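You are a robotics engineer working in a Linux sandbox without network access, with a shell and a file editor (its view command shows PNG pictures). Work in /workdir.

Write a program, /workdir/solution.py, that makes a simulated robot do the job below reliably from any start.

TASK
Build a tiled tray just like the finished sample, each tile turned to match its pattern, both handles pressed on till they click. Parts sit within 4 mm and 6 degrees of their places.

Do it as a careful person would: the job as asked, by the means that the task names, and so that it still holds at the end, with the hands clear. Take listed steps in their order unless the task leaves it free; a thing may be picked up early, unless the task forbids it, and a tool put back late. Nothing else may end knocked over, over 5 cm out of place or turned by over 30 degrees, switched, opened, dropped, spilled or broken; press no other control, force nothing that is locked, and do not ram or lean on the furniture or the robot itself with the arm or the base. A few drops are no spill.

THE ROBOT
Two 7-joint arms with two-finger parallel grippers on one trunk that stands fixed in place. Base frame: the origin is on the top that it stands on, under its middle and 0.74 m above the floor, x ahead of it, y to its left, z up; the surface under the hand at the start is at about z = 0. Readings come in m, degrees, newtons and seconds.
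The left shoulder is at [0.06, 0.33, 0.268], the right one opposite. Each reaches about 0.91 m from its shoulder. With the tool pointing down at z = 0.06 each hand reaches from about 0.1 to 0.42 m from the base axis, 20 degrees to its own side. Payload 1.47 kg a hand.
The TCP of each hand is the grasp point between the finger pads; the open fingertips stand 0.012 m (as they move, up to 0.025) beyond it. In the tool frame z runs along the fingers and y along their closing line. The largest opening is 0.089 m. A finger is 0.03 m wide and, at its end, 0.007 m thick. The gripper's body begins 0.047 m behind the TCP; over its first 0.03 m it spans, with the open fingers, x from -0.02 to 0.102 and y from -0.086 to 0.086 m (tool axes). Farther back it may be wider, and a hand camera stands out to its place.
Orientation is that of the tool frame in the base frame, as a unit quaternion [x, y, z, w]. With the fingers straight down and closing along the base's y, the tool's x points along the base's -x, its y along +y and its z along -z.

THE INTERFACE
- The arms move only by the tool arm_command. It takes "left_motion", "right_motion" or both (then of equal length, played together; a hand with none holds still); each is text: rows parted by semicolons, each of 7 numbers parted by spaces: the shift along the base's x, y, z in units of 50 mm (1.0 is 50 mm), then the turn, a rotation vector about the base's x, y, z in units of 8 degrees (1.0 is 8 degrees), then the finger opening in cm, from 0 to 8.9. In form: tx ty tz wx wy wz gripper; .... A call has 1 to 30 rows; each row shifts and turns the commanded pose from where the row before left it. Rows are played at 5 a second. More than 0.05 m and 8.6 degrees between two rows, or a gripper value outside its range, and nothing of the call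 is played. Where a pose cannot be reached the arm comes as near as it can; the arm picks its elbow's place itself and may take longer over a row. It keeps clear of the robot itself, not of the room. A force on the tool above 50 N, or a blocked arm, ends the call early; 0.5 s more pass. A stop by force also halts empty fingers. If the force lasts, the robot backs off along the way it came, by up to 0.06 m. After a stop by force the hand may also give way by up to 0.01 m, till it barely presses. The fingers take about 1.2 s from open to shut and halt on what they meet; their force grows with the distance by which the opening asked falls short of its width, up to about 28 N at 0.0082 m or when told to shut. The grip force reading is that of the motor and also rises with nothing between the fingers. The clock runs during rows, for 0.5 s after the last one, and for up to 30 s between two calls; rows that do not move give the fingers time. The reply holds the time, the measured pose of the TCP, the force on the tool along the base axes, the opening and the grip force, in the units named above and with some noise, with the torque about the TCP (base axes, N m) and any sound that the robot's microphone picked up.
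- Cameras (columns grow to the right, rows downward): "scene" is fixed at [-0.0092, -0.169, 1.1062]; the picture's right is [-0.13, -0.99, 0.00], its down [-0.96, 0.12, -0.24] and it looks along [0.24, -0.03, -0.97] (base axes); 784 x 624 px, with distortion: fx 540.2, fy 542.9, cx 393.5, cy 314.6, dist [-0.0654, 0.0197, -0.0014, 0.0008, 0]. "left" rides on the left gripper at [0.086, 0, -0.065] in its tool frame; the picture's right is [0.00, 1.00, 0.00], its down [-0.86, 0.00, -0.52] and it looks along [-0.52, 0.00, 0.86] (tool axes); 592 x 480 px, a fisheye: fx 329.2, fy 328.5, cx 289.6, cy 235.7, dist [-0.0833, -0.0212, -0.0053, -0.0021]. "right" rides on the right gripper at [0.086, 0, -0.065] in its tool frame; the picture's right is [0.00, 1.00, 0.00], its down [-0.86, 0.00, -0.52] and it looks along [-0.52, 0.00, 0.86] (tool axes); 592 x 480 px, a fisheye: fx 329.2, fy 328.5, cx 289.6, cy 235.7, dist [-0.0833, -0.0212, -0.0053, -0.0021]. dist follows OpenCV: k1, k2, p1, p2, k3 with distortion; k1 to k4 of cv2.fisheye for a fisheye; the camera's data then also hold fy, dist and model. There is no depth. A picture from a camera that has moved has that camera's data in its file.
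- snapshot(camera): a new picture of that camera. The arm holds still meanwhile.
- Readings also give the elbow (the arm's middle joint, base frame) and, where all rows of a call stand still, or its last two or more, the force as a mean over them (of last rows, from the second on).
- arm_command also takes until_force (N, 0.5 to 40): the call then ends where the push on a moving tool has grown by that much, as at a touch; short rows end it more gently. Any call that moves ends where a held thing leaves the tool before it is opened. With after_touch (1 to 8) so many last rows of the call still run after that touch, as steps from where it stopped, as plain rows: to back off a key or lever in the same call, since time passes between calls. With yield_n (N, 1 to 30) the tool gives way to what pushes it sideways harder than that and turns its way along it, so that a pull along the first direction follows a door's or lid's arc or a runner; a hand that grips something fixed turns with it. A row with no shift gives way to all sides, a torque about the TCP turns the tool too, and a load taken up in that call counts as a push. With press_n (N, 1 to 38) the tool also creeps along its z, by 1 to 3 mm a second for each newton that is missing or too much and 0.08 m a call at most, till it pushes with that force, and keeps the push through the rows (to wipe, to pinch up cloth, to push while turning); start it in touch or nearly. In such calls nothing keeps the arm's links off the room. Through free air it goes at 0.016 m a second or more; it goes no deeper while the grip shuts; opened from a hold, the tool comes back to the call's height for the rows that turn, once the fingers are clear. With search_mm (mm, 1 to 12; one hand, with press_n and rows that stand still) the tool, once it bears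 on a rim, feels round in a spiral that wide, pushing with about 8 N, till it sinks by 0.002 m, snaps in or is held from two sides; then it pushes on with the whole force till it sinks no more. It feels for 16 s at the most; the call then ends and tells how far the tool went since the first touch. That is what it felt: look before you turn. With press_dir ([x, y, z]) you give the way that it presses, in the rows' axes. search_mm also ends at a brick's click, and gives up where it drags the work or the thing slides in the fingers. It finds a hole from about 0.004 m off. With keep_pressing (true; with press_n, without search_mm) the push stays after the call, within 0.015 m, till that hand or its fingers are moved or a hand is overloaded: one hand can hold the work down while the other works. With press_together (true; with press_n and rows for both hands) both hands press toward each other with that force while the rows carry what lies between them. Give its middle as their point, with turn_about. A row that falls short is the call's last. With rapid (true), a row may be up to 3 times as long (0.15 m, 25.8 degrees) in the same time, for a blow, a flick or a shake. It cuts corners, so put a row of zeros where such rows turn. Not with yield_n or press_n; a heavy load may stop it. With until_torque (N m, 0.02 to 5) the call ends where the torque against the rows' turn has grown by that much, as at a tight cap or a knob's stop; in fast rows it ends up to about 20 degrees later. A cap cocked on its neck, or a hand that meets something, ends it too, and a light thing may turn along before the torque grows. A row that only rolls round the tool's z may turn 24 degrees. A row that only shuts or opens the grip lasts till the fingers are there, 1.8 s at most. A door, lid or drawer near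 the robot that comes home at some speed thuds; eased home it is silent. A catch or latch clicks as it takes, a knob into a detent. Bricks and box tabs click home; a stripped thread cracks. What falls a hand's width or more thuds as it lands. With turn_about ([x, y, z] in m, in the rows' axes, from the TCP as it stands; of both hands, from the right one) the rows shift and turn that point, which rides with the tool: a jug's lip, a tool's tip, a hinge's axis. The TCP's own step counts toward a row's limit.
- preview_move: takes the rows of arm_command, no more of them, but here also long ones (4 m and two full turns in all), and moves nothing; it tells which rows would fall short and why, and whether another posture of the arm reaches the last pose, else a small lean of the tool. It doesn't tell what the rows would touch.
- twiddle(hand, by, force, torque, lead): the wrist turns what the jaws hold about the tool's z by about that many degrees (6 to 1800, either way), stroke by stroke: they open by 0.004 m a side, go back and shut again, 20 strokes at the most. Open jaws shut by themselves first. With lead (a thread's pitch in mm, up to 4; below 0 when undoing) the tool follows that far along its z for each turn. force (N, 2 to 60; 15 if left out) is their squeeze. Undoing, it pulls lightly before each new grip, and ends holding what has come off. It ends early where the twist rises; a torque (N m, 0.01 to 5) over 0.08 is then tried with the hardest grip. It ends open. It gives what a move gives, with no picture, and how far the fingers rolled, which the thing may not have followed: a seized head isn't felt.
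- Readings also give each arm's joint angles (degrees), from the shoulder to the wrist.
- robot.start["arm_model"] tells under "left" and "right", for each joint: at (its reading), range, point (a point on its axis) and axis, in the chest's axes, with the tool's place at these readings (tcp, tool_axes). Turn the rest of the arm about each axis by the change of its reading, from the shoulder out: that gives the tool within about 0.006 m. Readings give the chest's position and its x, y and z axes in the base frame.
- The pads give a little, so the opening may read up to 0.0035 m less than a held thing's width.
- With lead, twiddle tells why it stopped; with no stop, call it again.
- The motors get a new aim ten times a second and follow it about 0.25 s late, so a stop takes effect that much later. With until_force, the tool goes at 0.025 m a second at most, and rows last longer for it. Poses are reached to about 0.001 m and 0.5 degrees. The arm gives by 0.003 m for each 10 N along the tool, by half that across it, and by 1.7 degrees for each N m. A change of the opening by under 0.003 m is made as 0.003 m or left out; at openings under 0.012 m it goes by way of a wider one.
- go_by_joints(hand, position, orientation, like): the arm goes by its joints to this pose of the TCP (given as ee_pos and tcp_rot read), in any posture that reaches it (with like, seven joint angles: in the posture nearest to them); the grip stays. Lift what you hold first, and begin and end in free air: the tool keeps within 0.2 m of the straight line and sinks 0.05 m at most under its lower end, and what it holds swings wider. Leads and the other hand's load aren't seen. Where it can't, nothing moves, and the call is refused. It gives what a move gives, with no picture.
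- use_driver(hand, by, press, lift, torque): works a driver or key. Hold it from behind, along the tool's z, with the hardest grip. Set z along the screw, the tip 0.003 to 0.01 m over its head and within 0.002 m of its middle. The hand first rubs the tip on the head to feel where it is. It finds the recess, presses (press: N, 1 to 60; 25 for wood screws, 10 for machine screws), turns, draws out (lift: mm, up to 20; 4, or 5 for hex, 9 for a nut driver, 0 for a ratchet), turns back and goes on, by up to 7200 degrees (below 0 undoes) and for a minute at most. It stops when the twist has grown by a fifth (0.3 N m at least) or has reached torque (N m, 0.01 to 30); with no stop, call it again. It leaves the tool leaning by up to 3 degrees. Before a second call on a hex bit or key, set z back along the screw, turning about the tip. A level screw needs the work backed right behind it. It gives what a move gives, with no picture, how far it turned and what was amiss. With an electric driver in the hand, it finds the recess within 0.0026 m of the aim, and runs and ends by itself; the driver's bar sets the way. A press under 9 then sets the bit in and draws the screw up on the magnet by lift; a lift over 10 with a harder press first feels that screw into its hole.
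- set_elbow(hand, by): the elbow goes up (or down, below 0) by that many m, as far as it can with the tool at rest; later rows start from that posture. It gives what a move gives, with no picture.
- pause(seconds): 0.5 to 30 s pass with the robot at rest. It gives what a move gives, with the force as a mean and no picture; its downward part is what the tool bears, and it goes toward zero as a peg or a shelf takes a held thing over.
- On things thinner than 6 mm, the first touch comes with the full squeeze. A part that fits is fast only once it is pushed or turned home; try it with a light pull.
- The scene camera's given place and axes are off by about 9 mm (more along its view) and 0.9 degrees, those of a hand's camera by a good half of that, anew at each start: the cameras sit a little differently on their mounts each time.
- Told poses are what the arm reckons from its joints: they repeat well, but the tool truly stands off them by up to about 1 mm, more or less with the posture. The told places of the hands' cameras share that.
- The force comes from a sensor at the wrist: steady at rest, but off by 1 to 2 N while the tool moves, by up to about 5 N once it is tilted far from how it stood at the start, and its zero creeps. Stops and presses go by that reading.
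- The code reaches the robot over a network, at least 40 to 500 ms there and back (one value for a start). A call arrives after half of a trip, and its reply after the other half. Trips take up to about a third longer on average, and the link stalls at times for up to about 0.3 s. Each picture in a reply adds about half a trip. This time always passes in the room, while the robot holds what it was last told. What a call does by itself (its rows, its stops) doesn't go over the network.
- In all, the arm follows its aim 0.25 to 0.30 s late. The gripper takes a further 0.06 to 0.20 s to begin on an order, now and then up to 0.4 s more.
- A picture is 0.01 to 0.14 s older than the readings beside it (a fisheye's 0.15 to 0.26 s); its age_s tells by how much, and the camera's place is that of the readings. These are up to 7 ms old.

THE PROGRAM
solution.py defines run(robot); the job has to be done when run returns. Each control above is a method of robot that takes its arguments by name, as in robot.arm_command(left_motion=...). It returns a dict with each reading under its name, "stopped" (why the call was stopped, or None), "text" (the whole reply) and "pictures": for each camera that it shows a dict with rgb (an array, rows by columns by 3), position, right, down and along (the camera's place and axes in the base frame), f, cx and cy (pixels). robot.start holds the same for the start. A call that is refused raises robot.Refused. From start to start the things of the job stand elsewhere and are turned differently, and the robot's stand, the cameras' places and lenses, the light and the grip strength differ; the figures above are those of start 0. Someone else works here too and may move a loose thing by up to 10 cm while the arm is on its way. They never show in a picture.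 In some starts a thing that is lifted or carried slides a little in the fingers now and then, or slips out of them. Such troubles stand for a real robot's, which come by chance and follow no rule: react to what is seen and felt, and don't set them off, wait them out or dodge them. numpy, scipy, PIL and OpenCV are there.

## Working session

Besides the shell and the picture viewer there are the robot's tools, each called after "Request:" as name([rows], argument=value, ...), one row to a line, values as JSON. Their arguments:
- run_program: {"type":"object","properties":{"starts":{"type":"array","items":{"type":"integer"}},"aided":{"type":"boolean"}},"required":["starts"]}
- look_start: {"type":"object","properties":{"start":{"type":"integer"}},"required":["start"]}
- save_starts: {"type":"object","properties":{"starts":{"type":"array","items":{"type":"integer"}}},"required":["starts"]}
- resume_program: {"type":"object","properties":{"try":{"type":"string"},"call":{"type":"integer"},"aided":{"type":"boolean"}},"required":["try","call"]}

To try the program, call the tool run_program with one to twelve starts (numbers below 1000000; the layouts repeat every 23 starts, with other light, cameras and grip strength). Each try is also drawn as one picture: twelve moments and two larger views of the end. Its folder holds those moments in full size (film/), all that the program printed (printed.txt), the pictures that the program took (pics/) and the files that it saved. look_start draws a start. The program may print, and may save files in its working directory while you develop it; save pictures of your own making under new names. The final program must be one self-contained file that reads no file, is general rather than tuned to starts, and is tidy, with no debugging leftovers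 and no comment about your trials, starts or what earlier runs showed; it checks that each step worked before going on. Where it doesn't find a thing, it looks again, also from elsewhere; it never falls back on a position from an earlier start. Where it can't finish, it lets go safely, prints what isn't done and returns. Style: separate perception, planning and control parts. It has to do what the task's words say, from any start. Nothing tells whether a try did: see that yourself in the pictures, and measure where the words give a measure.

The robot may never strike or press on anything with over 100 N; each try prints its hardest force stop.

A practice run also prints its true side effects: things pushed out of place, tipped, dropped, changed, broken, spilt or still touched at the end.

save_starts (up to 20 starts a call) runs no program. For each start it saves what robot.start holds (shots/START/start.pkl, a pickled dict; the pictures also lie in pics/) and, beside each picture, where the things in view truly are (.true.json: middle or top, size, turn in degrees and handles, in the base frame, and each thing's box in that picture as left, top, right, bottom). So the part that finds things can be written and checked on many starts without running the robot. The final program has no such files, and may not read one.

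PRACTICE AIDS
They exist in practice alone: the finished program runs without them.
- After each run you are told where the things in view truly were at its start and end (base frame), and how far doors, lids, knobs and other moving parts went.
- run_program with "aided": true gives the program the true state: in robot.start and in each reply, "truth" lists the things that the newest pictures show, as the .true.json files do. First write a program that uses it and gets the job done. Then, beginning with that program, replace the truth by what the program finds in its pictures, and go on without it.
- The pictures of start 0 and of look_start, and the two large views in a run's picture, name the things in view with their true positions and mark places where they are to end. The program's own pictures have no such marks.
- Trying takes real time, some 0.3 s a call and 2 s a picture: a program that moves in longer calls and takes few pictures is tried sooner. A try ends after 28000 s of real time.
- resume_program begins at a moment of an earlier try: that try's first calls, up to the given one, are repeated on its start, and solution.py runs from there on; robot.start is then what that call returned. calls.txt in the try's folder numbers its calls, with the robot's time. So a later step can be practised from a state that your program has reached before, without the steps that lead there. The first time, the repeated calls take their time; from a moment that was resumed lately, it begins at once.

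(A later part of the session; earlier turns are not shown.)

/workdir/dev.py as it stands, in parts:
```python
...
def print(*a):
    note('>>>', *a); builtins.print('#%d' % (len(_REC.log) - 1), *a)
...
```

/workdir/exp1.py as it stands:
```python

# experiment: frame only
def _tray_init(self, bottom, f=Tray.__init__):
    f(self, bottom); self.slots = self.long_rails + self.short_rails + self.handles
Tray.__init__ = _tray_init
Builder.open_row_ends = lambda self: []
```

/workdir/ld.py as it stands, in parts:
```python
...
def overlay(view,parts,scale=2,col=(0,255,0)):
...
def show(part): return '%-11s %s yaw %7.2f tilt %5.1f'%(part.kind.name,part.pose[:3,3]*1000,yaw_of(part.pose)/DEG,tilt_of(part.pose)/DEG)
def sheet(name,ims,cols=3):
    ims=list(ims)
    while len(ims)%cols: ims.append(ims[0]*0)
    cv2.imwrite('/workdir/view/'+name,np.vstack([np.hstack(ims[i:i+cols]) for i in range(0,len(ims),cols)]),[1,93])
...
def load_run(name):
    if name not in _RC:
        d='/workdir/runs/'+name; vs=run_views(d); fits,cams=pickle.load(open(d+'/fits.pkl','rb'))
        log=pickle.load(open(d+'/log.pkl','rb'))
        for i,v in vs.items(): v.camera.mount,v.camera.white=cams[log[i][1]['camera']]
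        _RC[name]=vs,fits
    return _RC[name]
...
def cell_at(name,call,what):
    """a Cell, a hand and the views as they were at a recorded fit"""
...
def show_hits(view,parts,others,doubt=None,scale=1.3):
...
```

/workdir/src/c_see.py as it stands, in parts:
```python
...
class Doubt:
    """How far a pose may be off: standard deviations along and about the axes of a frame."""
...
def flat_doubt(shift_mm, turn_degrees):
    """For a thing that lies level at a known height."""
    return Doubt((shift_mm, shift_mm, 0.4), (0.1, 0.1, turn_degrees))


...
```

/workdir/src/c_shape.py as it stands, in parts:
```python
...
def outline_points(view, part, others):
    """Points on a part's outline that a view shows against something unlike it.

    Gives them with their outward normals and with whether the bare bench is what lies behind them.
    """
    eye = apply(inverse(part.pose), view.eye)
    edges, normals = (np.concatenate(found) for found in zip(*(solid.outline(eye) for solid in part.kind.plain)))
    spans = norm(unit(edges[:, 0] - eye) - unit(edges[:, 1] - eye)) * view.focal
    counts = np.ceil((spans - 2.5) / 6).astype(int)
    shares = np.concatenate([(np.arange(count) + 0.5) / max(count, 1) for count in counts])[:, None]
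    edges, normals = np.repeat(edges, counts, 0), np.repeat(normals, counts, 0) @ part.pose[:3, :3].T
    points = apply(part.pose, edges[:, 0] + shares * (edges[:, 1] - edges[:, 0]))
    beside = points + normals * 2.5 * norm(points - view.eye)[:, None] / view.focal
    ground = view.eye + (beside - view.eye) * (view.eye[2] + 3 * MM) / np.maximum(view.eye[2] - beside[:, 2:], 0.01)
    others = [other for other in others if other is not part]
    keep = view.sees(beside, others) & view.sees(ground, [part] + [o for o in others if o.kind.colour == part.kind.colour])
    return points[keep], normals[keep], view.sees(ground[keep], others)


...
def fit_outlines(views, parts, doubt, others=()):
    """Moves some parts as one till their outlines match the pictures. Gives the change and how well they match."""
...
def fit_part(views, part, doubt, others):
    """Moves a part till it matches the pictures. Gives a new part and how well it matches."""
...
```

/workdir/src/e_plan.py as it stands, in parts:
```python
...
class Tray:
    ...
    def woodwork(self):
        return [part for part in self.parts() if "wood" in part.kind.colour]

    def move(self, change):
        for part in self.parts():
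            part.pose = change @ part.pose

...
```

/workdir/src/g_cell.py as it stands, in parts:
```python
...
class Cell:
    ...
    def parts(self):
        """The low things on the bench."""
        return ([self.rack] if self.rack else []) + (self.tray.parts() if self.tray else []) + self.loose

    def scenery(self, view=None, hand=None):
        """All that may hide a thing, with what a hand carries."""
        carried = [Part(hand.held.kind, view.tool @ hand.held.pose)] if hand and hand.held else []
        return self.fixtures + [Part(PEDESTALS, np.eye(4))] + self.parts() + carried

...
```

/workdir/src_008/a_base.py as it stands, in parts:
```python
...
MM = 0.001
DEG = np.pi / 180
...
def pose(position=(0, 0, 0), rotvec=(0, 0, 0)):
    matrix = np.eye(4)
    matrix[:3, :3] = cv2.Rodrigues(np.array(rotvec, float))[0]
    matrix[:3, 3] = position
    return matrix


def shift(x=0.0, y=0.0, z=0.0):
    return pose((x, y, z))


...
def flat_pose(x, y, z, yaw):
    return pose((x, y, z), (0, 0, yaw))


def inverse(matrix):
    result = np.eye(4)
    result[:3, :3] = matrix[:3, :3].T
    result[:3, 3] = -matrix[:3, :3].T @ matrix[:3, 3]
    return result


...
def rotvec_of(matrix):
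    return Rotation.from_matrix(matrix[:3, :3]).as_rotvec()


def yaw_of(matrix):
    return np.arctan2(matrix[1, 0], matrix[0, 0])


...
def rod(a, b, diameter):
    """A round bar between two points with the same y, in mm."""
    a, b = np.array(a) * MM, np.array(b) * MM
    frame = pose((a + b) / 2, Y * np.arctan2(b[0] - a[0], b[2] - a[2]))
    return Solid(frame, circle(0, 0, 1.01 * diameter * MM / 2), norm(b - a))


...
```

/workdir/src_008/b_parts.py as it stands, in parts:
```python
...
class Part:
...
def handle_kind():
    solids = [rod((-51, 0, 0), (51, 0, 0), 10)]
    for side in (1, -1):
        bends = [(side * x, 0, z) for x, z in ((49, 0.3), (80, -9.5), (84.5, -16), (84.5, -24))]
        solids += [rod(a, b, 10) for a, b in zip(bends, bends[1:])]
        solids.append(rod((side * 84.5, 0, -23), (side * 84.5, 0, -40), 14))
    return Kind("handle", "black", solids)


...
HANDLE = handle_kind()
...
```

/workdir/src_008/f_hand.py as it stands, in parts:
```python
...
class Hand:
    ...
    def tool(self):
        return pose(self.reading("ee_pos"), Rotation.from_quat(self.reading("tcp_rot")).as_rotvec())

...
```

View /workdir/view/a.jpg

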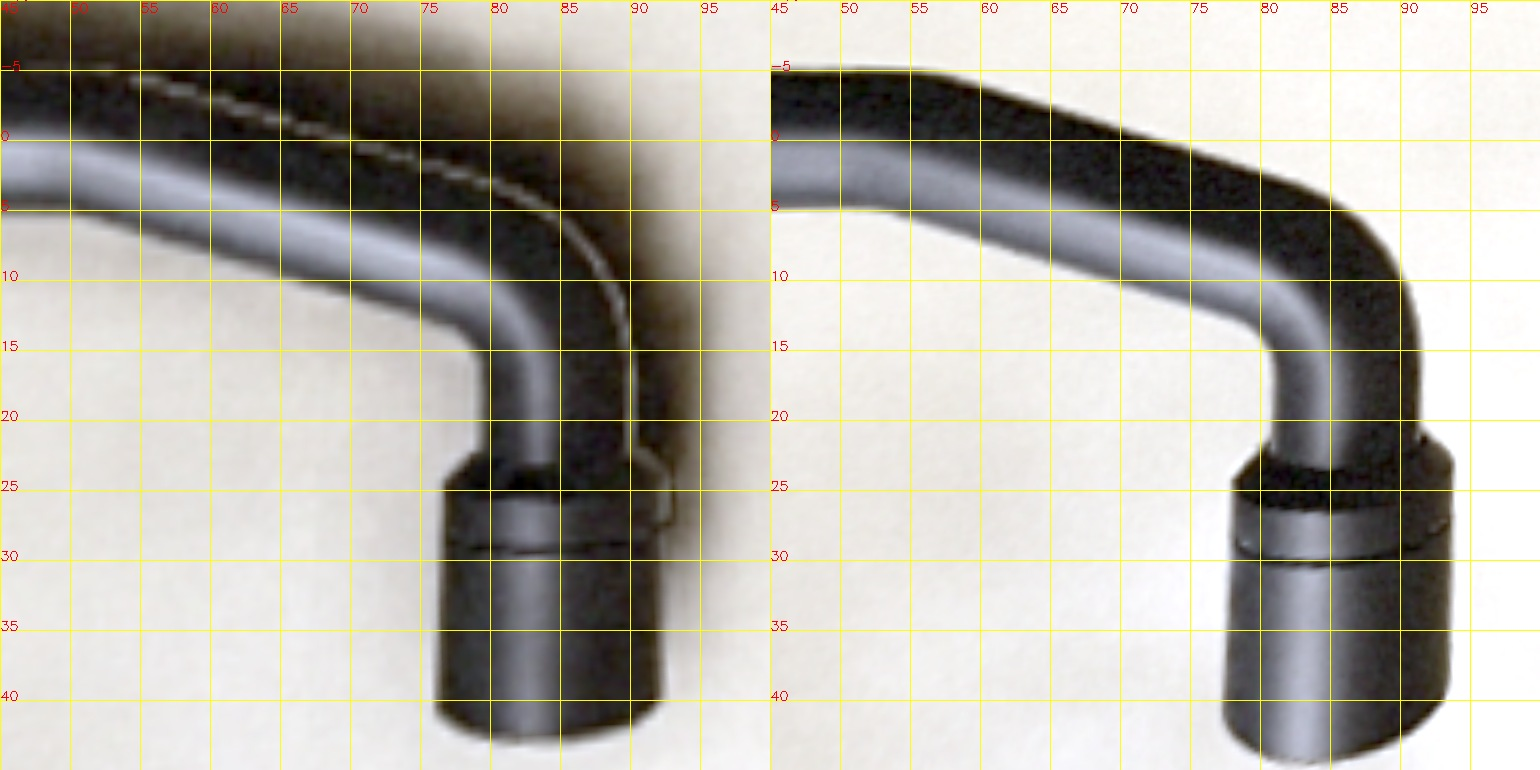

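```bash
cd /workdir && python - <<'EOF'
def sub(p,a,b):
    s=open(p).read(); assert a in s,(p,a); open(p,'w').write(s.replace(a,b))
sub('src/b_parts.py','''    solids = [rod((-51, 0, 0), (51, 0, 0), 10)]
    for side in (1, -1):
        bends = [(side * x, 0, z) for x, z in ((49, 0.3), (80, -9.5), (84.5, -16), (84.5, -24))]
        solids += [rod(a, b, 10) for a, b in zip(bends, bends[1:])]
        solids.append(rod((side * 84.5, 0, -23), (side * 84.5, 0, -40), 14))
''','''    solids = [rod((-53, 0, 0), (53, 0, 0), 10)]
    for side in (1, -1):
        solids += [rod((side * x0, 0, -z0), (side * x1, 0, -z1), diameter) for x0, z0, x1, z1, diameter in (
            (51.7, -0.2, 80.6, 8.8, 10), (78.5, 7.5, 85, 14, 10), (84.5, 12, 84.5, 25, 10), (84.5, 24, 84.5, 40, 15.5))]
''')
sub('src/c_shape.py','''    shares = np.concatenate([(np.arange(count) + 0.5) / max(count, 1) for count in counts])[:, None]
''','''    shares = np.array([(step + 0.5) / count for count in counts for step in range(count)])[:, None]
''')
EOF
cat > t37.py <<'EOF'
exec(open('/workdir/ld.py').read())
ims=[]
c,h,vs=cell_at('009_start9',113,'fit_tray'); v=vs[0]; W=c.tray.woodwork(); d=flat_doubt(2,1)
ch,m=fit_outlines(vs,W,d,c.scenery(v,h)); print(m,ch@W[0].pose-W[0].pose)
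c.tray.move(ch); ims.append(show_hits(v,W,c.scenery(v,h),scale=1.5))
vs,f=load_run('009_start22'); calls=[c for n,c,_ in f if n=='fit_tray' and 150<c<235]; print(calls)
c,h,vs=cell_at('009_start22',calls[2],'fit_tray'); v=vs[0]; ims.append(overlay(v,c.tray.parts()+[Part(h.held.kind,v.tool@h.held.pose)],1.5))
sheet('a.jpg',ims,2)
for run,calls in (('009_start20',(103,107,111)),('009_start7',(233,))):
  for call in calls:
    c,h,vs=cell_at(run,calls[0],'measure_held'); v=load_run(run)[0][call]; p0=h.held.pose.copy(); frame=v.tool@shift(z=.02); o=''
    for d in (Doubt((2,.5,1),(4,1,.3),frame),Doubt((6,.5,5),(8,6,.5),frame)):
        p,m=fit_part([v],Part(HANDLE,v.tool@p0),d,c.scenery()); q=inverse(v.tool)@p.pose; o+=' | m%.2f %s %s'%(m,((q-p0)[:3,3]*1e3).round(1),(rotvec_of(q@inverse(p0))/DEG).round(1))
    print(run,call,o)
EOF
python t37.py; grep -v "part_in\|^          " runs/009_start22/trace.txt | sed -n '/#15[0-9] /,/#235 /p' | grep "feel\|fit_out" | cut -c1-150 | head -24
```

```text
0.9501496897752456 [[-0. -0. -0.  0.]
 [ 0. -0. -0. -0.]
 [ 0. -0. -0. -0.]
 [ 0.  0.  0.  0.]]
[156, 160, 164, 168, 172, 176, 180, 184, 188, 192, 196, 200, 204, 208, 212, 216, 220, 224, 228, 232]
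009_start20 103  | m0.84 [-1.6 -0.3 -1.8] [-0.5  1.5  0. ] | m0.89 [-1.6 -0.4 -3.4] [-0.7  1.5  0. ]
009_start20 107  | m0.92 [-1.3 -0.3 -2.5] [-0.2  2.2  0. ] | m0.99 [-1.3 -0.4 -4.2] [-0.4  2.1  0. ]
009_start20 111  | m0.91 [-0.9 -0.3 -3.1] [-0.1  3.6 -0. ] | m0.92 [-1.3 -0.4 -4.6] [-0.2  4.3 -0. ]
009_start7 233  | m0.76 [ 1.1 -0.1  0.4] [1.8 0.7 0.1] | m0.78 [ 1.  -0.2  1.2] [1.8 1.3 0.1]
       feel <come_down [ 0.06 -0.03 -0.1 ] [ 0.12 -0.24 -0.03]
       fit_outlines <fit_tray m0.94 moved [ 0.89  0.25 -0.06] -0.41
       feel <slip_on_pins [ 0.42 -0.28  2.21] [ 0.13 -0.18  0.15]
       fit_outlines <fit_tray m0.85 moved [ 0.4  -0.24  0.09] 0.17
       feel <slip_on_pins [ 0.46 -0.23  1.59] [ 0.13 -0.17  0.09]
       fit_outlines <fit_tray m0.87 moved [-0.37  0.43  0.1 ] -0.06
       feel <slip_on_pins [ 0.4  -0.1   2.34] [-0.22 -0.04  0.17]
       fit_outlines <fit_tray m0.70 moved [ 0.61 -0.05  0.08] 0.30
       feel <slip_on_pins [0.02 0.6  2.64] [ 0.12 -0.23 -0.06]
       fit_outlines <fit_tray m0.84 moved [-0.46 -0.2  -0.03] -0.29
       feel <slip_on_pins [0.15 0.45 2.35] [-0.   -0.03 -0.17]
       fit_outlines <fit_tray m0.91 moved [-0.19 -0.17  0.04] -0.07
       feel <slip_on_pins [0.16 0.12 2.04] [ 0.11 -0.13 -0.07]
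       fit_outlines <fit_tray m0.95 moved [-0.21  0.13 -0.01] 0.16
       feel <slip_on_pins [0.1  0.54 1.89] [ 0.11 -0.12 -0.16]
       fit_outlines <fit_tray m0.93 moved [-0.61  0.1  -0.16] -0.48
       feel <slip_on_pins [-0.    0.69  1.9 ] [-0.02 -0.29  0.24]
       fit_outlines <fit_tray m0.90 moved [ 0.46  0.41 -0.07] -0.21
       feel <slip_on_pins [0.27 0.53 2.19] [ 0.31 -0.23  0.14]
       fit_outlines <fit_tray m0.85 moved [ 1.05 -0.76  0.01] 0.40
       feel <slip_on_pins [-0.1  -0.7   1.98] [-0.26 -0.    0.05]
       fit_outlines <fit_tray m0.83 moved [0.04 0.29 0.13] 0.49
       feel <slip_on_pins [ 0.1  -0.49  1.93] [ 0.21 -0.08  0.35]
       fit_outlines <fit_tray m0.85 moved [-0.32 -0.16  0.11] -0.01
```

View /workdir/view/a.jpg

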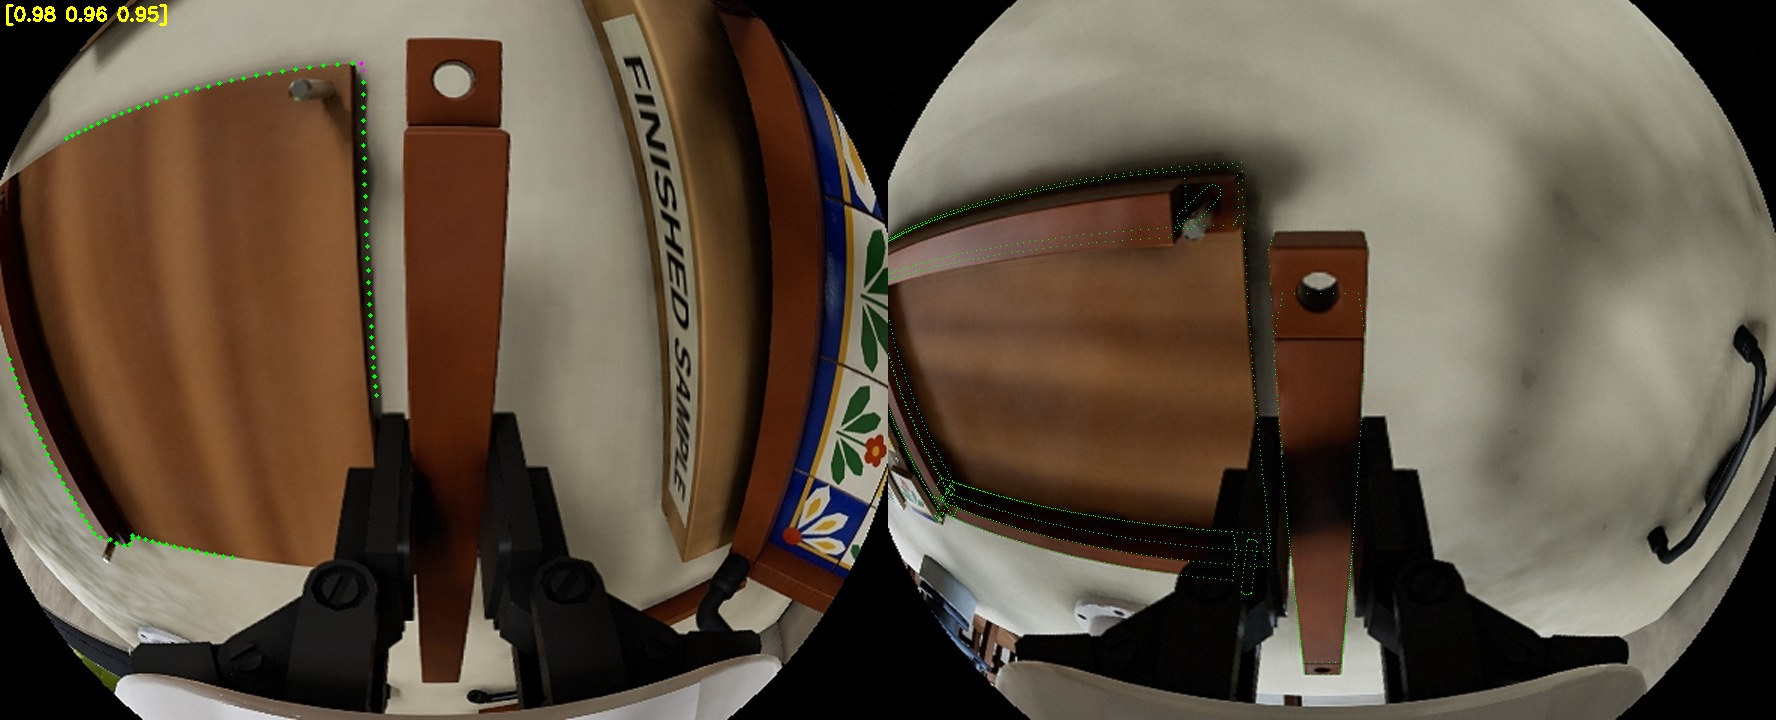

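```bash
cd /workdir && cat > t37.py <<'EOF'
exec(open('/workdir/ld.py').read())
ims=[]
c,h,vs=cell_at('009_start9',113,'fit_tray'); v=vs[0]; W=c.tray.woodwork(); d=flat_doubt(2,1); b=c.tray.bottom.pose.copy(); print(show(c.tray.bottom),rotvec_of(b)/DEG)
c.tray.move(flat_pose(*b[:2,3],8*MM,yaw_of(b))@inverse(b))
ch,m=fit_outlines(vs,W,d,c.scenery(v,h)); print(m)
c.tray.move(ch); print(show(c.tray.bottom)); ims.append(show_hits(v,W,c.scenery(v,h),scale=1.5))
ims.append(overlay(v,W,4)[200:920,700:1588])
sheet('a.jpg',ims,2)
EOF
python t37.py; grep "fit_tray\|feel <slip" runs/009_start9/trace.txt | head -22
```

```text
tray bottom [321.71 -29.54   7.15] yaw   71.64 tilt   0.1 [ 0.01 -0.11 71.64]
0.5370635936858228
tray bottom [322.26 -29.83   7.13] yaw   71.68 tilt   0.1
       fit_outlines <fit_tray m1.00 moved [ 0.91  1.3  -1.  ] 0.19
       feel <slip_on_pins [0.24 0.04 9.44] [-0.34  0.03  0.16]
       fit_outlines <fit_tray m1.00 moved [-0.67 -0.55 -1.14] -0.03
       feel <slip_on_pins [ 0.42 -0.36  2.39] [ 0.02 -0.13  0.05]
       fit_outlines <fit_tray m1.00 moved [-0.17 -0.27 -1.21] -0.02
       feel <slip_on_pins [ 0.38 -0.21 -0.54] [0.14 0.17 0.01]
       feel <slip_on_pins [0.48 0.19 2.16] [-0.31  0.4   0.01]
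       fit_outlines <fit_tray m0.99 moved [ 0.77 -0.62 -0.88] 0.14
       feel <slip_on_pins [ 0.34 -0.34  9.68] [ 0.01  0.08 -0.02]
       fit_outlines <fit_tray m0.98 moved [ 1.15  0.15 -0.97] -0.12
       feel <slip_on_pins [0.64 0.23 9.82] [-0.02 -0.05 -0.01]
       fit_outlines <fit_tray m1.00 moved [-0.8  -0.45 -0.22] 0.23
       feel <slip_on_pins [-0.1   0.18  9.01] [ 0.01  0.21 -0.07]
       fit_outlines <fit_tray m0.79 moved [ 1.7  -0.87 -0.77] -0.36
       feel <slip_on_pins [0.18 0.04 8.26] [-0.34  0.15 -0.06]
       fit_outlines <fit_tray m0.98 moved [-0.17  0.81 -1.04] 0.12
       feel <slip_on_pins [0.68 0.16 8.86] [-0.44  0.02 -0.23]
       fit_outlines <fit_tray m0.98 moved [-0.36  0.62 -0.9 ] 0.08
       feel <slip_on_pins [ 0.02 -0.21  9.44] [-0.1   0.   -0.18]
       fit_outlines <fit_tray m1.00 moved [-0.85  0.13 -0.77] 0.06
       feel <slip_on_pins [-0.    0.14  8.42] [-0.35  0.18 -0.18]
       fit_outlines <fit_tray m0.94 moved [ 1.18 -1.   -0.76] -0.15
```

```bash
cd /workdir && wc -l src/*.py dev.py exp1.py ld.py && cat build.sh && cat src/a_base.py src/b_parts.py
```

```text
   199 src/a_base.py
   133 src/b_parts.py
   216 src/c_see.py
   239 src/c_shape.py
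   280 src/d_arm.py
   228 src/e_plan.py
   126 src/f_hand.py
   214 src/g_cell.py
   351 src/h_build.py
    80 dev.py
     6 exp1.py
    98 ld.py
  2170 total
#!/bin/bash
# usage: build.sh [extra files...]  -> solution.py
cd /workdir; cat src/[a-h]_*.py "$@" > solution.py; python -m py_compile solution.py && wc -l solution.py
"""Builds the tiled tray: long rails, twelve tiles, short rails, two handles.

The file has five parts: geometry, what is known of the parts, perception, planning and control.
Lengths are in metres and angles in radians unless a name says otherwise. Poses are 4 x 4 matrices.
"""
import functools
import itertools

import cv2
import numpy as np
from scipy.optimize import least_squares
from scipy.sparse.csgraph import dijkstra
from scipy.spatial.transform import Rotation

# ======================================================================================
# Geometry
# ======================================================================================

MM = 0.001
DEG = np.pi / 180
X, Y, Z = np.eye(3)


def pose(position=(0, 0, 0), rotvec=(0, 0, 0)):
    matrix = np.eye(4)
    matrix[:3, :3] = cv2.Rodrigues(np.array(rotvec, float))[0]
    matrix[:3, 3] = position
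    return matrix


def shift(x=0.0, y=0.0, z=0.0):
    return pose((x, y, z))


def turn(axis, angle):
    return pose(rotvec=axis * angle)


def flat_pose(x, y, z, yaw):
    return pose((x, y, z), (0, 0, yaw))


def inverse(matrix):
    result = np.eye(4)
    result[:3, :3] = matrix[:3, :3].T
    result[:3, 3] = -matrix[:3, :3].T @ matrix[:3, 3]
    return result


def apply(matrix, points):
    return np.asarray(points, float) @ matrix[:3, :3].T + matrix[:3, 3]


def rotvec_of(matrix):
    return Rotation.from_matrix(matrix[:3, :3]).as_rotvec()


def yaw_of(matrix):
    return np.arctan2(matrix[1, 0], matrix[0, 0])


def tilt_of(matrix):
    return np.arccos(np.clip(matrix[2, 2], -1, 1))


def wrap(angle, period=2 * np.pi):
    return (angle + period / 2) % period - period / 2


def norm(vectors):
    return np.linalg.norm(vectors, axis=-1)


def unit(vectors):
    return vectors / np.maximum(norm(vectors), 1e-12)[..., None]


def gap_between(a, b):
    """Distance and angle from pose a to pose b."""
    return norm(a[:3, 3] - b[:3, 3]), norm(rotvec_of(inverse(a) @ b))


def blend(a, b, share):
    """The pose that lies that share of the straight way from a to b."""
    result = pose(rotvec=share * rotvec_of(b @ inverse(a))) @ a
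    result[:3, 3] = a[:3, 3] + share * (b[:3, 3] - a[:3, 3])
    return result


def tool_pose(position, yaw, pitch=0.0):
    """Tool pointing down with its camera facing along yaw; pitch turns the camera's gaze downward."""
    return pose(position, (0, 0, yaw)) @ turn(Y, pitch + np.pi)


def grid(xs, ys, z=0.0):
    return np.stack(np.broadcast_arrays(np.asarray(xs)[:, None], np.asarray(ys)[None, :], z), -1)


def rotations(axis, angles):
    cross = np.cross(np.eye(3), axis)
    angles = np.asarray(angles)[..., None, None]
    return np.eye(3) + np.sin(angles) * cross + (1 - np.cos(angles)) * cross @ cross


def rotate(matrices, vectors):
    return (matrices @ np.asarray(vectors)[..., None])[..., 0]


def unrotate(matrices, vectors):
    return rotate(np.swapaxes(matrices, -1, -2), vectors)


def dot(a, b):
    return np.sum(a * b, -1)


def angle_about(axis, a, b):
    """The turn about an axis that takes a toward b."""
    return np.arctan2(dot(axis, np.cross(a, b)), dot(a, b) - dot(a, axis) * dot(b, axis))


def angles_giving(axis, a, b, product):
    """Both turns of a about an axis after which its dot product with b is as asked (nan if none)."""
    along = dot(a, axis) * dot(b, axis)
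    with np.errstate(invalid="ignore", divide="ignore"):
        spread = np.arccos((product - along) / (norm(np.cross(axis, a)) * norm(np.cross(axis, b))))
    return angle_about(axis, a, b) + spread, angle_about(axis, a, b) - spread


def beads(radius, *corners, step=0.04):
    """Spheres (x, y, z, radius) strung along a polyline."""
    corners = np.array(corners, float)
    lines = [np.linspace(a, b, int(norm(b - a) / step) + 1, endpoint=False) for a, b in zip(corners, corners[1:])]
    centres = np.vstack(lines + [corners[-1:]])
    return np.c_[centres, np.full(len(centres), radius)]


def moved_spheres(matrix, spheres):
    return np.c_[apply(matrix, spheres[:, :3]), spheres[:, 3]]


class Solid:
    """A convex prism: a counter-clockwise outline in the xy plane of a frame, drawn out along its z."""

    def __init__(self, frame, outline, length):
        outline = np.array(outline, float)
        count = len(outline)
        low, high = (apply(frame, np.c_[outline, np.full(count, z)]) for z in (-length / 2, length / 2))
        this, after = np.arange(count), np.roll(np.arange(count), -1)
        self.frame, self.half = frame, np.append(abs(outline).max(0), length / 2)
        self.corners = np.vstack([low, high])
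        self.normals = np.vstack([unit(np.cross(low[after] - low, frame[:3, 2])), -frame[:3, 2], frame[:3, 2]])
        self.offsets = dot(self.normals, np.vstack([low, low[:1], high[:1]]))
        self.edges = np.stack([np.vstack([low[after], low, high]), np.vstack([high[after], low[after], high[after]])], 1)
        self.faces = np.c_[np.tile(this, 3), np.r_[after, np.full(count, count), np.full(count, count + 1)]]

    def outline(self, eye):
        """The edges that bound the solid as seen from an eye, and the outward normals of their planes of sight."""
        facing = self.normals @ eye > self.offsets
        edges = self.edges[facing[self.faces[:, 0]] != facing[self.faces[:, 1]]]
        outward = unit(np.cross(edges[:, 0] - eye, edges[:, 1] - eye))
        return edges, outward * np.sign(outward @ (eye - self.frame[:3, 3]))[:, None]

    def overlaps(self, eye, points):
        """Whether the lines of sight through points meet the solid."""
        return ((points - eye) @ self.outline(eye)[1].T < 0).all(-1)

    def hides(self, eye, points):
        facing = self.normals @ eye > self.offsets
        behind = (points @ self.normals[facing].T < self.offsets[facing] - 0.3 * MM).all(-1)
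        return behind & self.overlaps(eye, points) & facing.any()


def block(xs, ys, zs, frame=np.eye(4)):
    """A box from its extents in mm."""
    centre, size = np.mean([xs, ys, zs], 1) * MM, np.ptp([xs, ys, zs], axis=1) * MM
    return Solid(frame @ shift(*centre), np.array([(1, 1), (-1, 1), (-1, -1), (1, -1)]) * size[:2] / 2, size[2])


def circle(x, y, radius, count=16):
    angles = np.arange(count) * 2 * np.pi / count
    return np.c_[x + radius * np.cos(angles), y + radius * np.sin(angles)]


def rod(a, b, diameter):
    """A round bar between two points with the same y, in mm."""
    a, b = np.array(a) * MM, np.array(b) * MM
    frame = pose((a + b) / 2, Y * np.arctan2(b[0] - a[0], b[2] - a[2]))
    return Solid(frame, circle(0, 0, 1.01 * diameter * MM / 2), norm(b - a))


def box_gaps(points, frames, halves):
    """Signed distances from points [..., 3] to boxes: [..., boxes]."""
    axes = frames[:, :3, :3]
    local = (points @ axes.transpose(1, 0, 2).reshape(3, -1)).reshape(*points.shape[:-1], -1, 3)
    beyond = abs(local - unrotate(axes, frames[:, :3, 3])) - halves
    return norm(np.maximum(beyond, 0)) + np.minimum(beyond.max(-1), 0)


# ======================================================================================
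# The parts, the finished tray, the gripper and the bench
# ======================================================================================

BLUE, GOLD, WHITE, RED = (.04, .12, .62), (.92, .66, .14), (.92, .92, .88), (.78, .16, .08)
GREEN, ORANGE, YELLOW = (.13, .42, .17), (.88, .45, .08), (.95, .80, .22)


def petal(x, y, degrees, start, end, half_width):
    outline = [(start + (end - start) * s, half_width * w)
               for s, w in ((0, 0), (.53, 1), (.84, .85), (1, 0), (.84, -.85), (.53, -1))]
    return np.array(outline) @ rotations(Z, degrees * DEG)[:2, :2].T + (x, y)


def stripe(x0, x1, y0=-30, y1=30):
    return np.array([(x0, y0), (x1, y0), (x1, y1), (x0, y1)], float)


def corner_pattern():
    shapes = [(BLUE, stripe(-30, 30)), (GOLD, stripe(13.4, 16.5, -30, 16.5)), (GOLD, stripe(-30, 16.5, 13.4, 16.5))]
    for degrees in (192.75, 225, 257.25):
        shapes += [(WHITE, petal(13, 13, degrees, 5.4, 39, 5.8)), (GOLD, petal(13, 13, degrees, 14.9, 30.8, 2.5))]
    return shapes + [(RED, circle(12.5, 12.5, 6, 48))]


def border_pattern():
    shapes = [(WHITE, stripe(-30, 30)), (GOLD, stripe(13.3, 30)), (BLUE, stripe(16.55, 30)),
              (GREEN, stripe(-11, 9.9, -.42, .42))]
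    shapes += [(GREEN, petal(9.9, 0, 180 + degrees, 3.4, 24.75, 3.75)) for degrees in (-66, -33, 33, 66)]
    shapes += [(RED, circle(-14.05 + y, -x, 2.87, 48)) for x, y in circle(0, 0, 4.48, 5)]
    return shapes + [(GOLD, circle(-14.05, 0, 2.47, 48))]


def flower_pattern():
    shapes = [(WHITE, stripe(-30, 30)), (YELLOW, circle(25.2, 0, 49, 96)), (ORANGE, petal(25.2, 0, 180, 8.4, 44.2, 5.3))]
    for degrees, length, half_width in ((25, 38, 4.7), (50, 28.9, 3.8), (75, 25.9, 3.6)):
        shapes += [(ORANGE, petal(25.2, 0, 180 + side * degrees, 8.4, length, half_width)) for side in (1, -1)]
    return shapes + [(colour, circle(25.2, 0, radius, 48)) for colour, radius in ((BLUE, 13), (WHITE, 7.8), (RED, 4.1))]


def painted(shapes):
    """A tile's face at two pixels a millimetre, indexed [x, y]."""
    face = np.zeros((500, 500, 3), np.float32)
    for colour, outline in shapes:
        cv2.fillPoly(face, [np.round(((outline[:, ::-1] + 25) * 10 - 0.5) * 16).astype(np.int32)], colour, shift=4)
    return cv2.resize(face, (100, 100), interpolation=cv2.INTER_AREA)


class Kind:
    """The shape and look of a sort of part, in its own frame: x along it, z up as it sits in the tray."""

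    def __init__(self, name, colour, plain, shiny=(), face=None):
        self.name, self.colour, self.face = name, colour, face
        self.plain, self.solids = plain, [*plain, *shiny]
        self.corners = np.vstack([solid.corners for solid in self.solids])
        self.length, self.width, self.height = np.ptp(self.corners, axis=0)


class Part:
    def __init__(self, kind, placement):
        self.kind, self.pose = kind, placement

    def corners(self):
        return apply(self.pose, self.kind.corners)

    def resting(self, height=0.0):
        """The same part with its lowest point at a height."""
        return Part(self.kind, shift(z=height - self.corners()[:, 2].min()) @ self.pose)


def boxes_of(parts):
    solids = [(part.pose @ solid.frame, solid.half) for part in parts for solid in part.kind.solids]
    return tuple(np.array(column) for column in zip(*solids))


def rail_kind(name, length, tongue):
    end = length / 2
    return Kind(name, "dark wood", [block((17 - end, end - 17), (-8, 8), (-10, 10)), block((-end, end), (-8, 8), tongue)])


def handle_kind():
    solids = [rod((-53, 0, 0), (53, 0, 0), 10)]
    for side in (1, -1):
        solids += [rod((side * x0, 0, -z0), (side * x1, 0, -z1), diameter) for x0, z0, x1, z1, diameter in (
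            (51.7, -0.2, 80.6, 8.8, 10), (78.5, 7.5, 85, 14, 10), (84.5, 12, 84.5, 25, 10), (84.5, 24, 84.5, 40, 15.5))]
    return Kind("handle", "black", solids)


TILE_BLOCK = block((-25, 25), (-25, 25), (-9, 0))
CORNER, BORDER, FLOWER = TILES = [Kind(name, "glaze", [TILE_BLOCK], face=painted(shapes)) for name, shapes in (
    ("corner tile", corner_pattern()), ("border tile", border_pattern()), ("flower tile", flower_pattern()))]
LONG_RAIL, SHORT_RAIL = RAILS = rail_kind("long rail", 235, (-10, 0)), rail_kind("short rail", 185, (0, 10))
HANDLE = handle_kind()
PIN_PLACES = [(x, y) for x in (109.5, -109.5) for y in (84.5, -84.5)]
PIN_TOP = 31 * MM
BOARD = Kind("tray bottom", "light wood", [block((-117.5, 117.5), (-92.5, 92.5), (-8, 0))],
             [rod((x, y, 0), (x, y, PIN_TOP / MM), 5) for x, y in PIN_PLACES])
TILE_ON_RACK = 17 * MM


def fingertip(opening):
    """How far the fingertips stand beyond the TCP: the fingers swing on links."""
    return np.sqrt(0.055 ** 2 - (opening / 2 - 0.009) ** 2) - 0.0293


def gripper_kind(opening):
    """The gripper in the tool frame, a little enlarged: what it hides from its camera."""
    tip, half = fingertip(opening) / MM, opening / 2 / MM
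    solids = [block((-30, 44), (-46, 46), (-150, -41))]
    for side in (1, -1):
        solids += [block((-17, 17), side * np.array([half - 1.5, half + out]), (tip - back, tip - front))
                   for out, front, back in ((10, -2, 20), (14, 12, 45), (26, 34, 60), (44, 48, 90))]
    return Kind("gripper", "black", solids)


# The bench, in a frame under the middle of the tile rack's width.
RACK_X = 0.33
BENCH_TOP = np.array([(-0.1, -0.865), (0.74, 0.17)])
RACK = Kind("rack", "light wood", [block((168, 490), (y - 16, y + 16), (0, 8)) for y in (-86, 0, 86)]
            + [block((325, 334), (-86, 86), (0, 8))])
SAMPLE = shift(0.606, -0.295, 0.1225) @ turn(Y, -55 * DEG) @ turn(Z, 90 * DEG)
FIXTURES = Kind("fixtures", "", [
    block((765, 1000), (-1200, 1500), (0, 1500)),    # back wall
    block((-600, 1000), (-1200, -890), (0, 1500)),   # side wall
    block((518, 690), (-432, -158), (0, 44)),        # the sample's stand
    block((-119, 119), (-94, 94), (-60, 21), SAMPLE),
    *(block((x - 8, x + 8), (-half, half), (20, top), SAMPLE) for x in (109.5, -109.5) for half, top in ((92, 54), (60, 66))),
    block((160, 480), (180, 500), (0, 55)),          # a board with food
    block((100, 750), (500, 1500), (0, 170)),        # a pot and more beside it
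    block((560, 750), (380, 1500), (0, 300))])       # a sign
PEDESTALS = Kind("arm bases and mast", "", [rod((x, y, 0), (x, y, height), diameter) for x, y, height, diameter in (
    (60, 330, 330, 100), (60, -330, 330, 100), (0, 0, 110, 100))])
```

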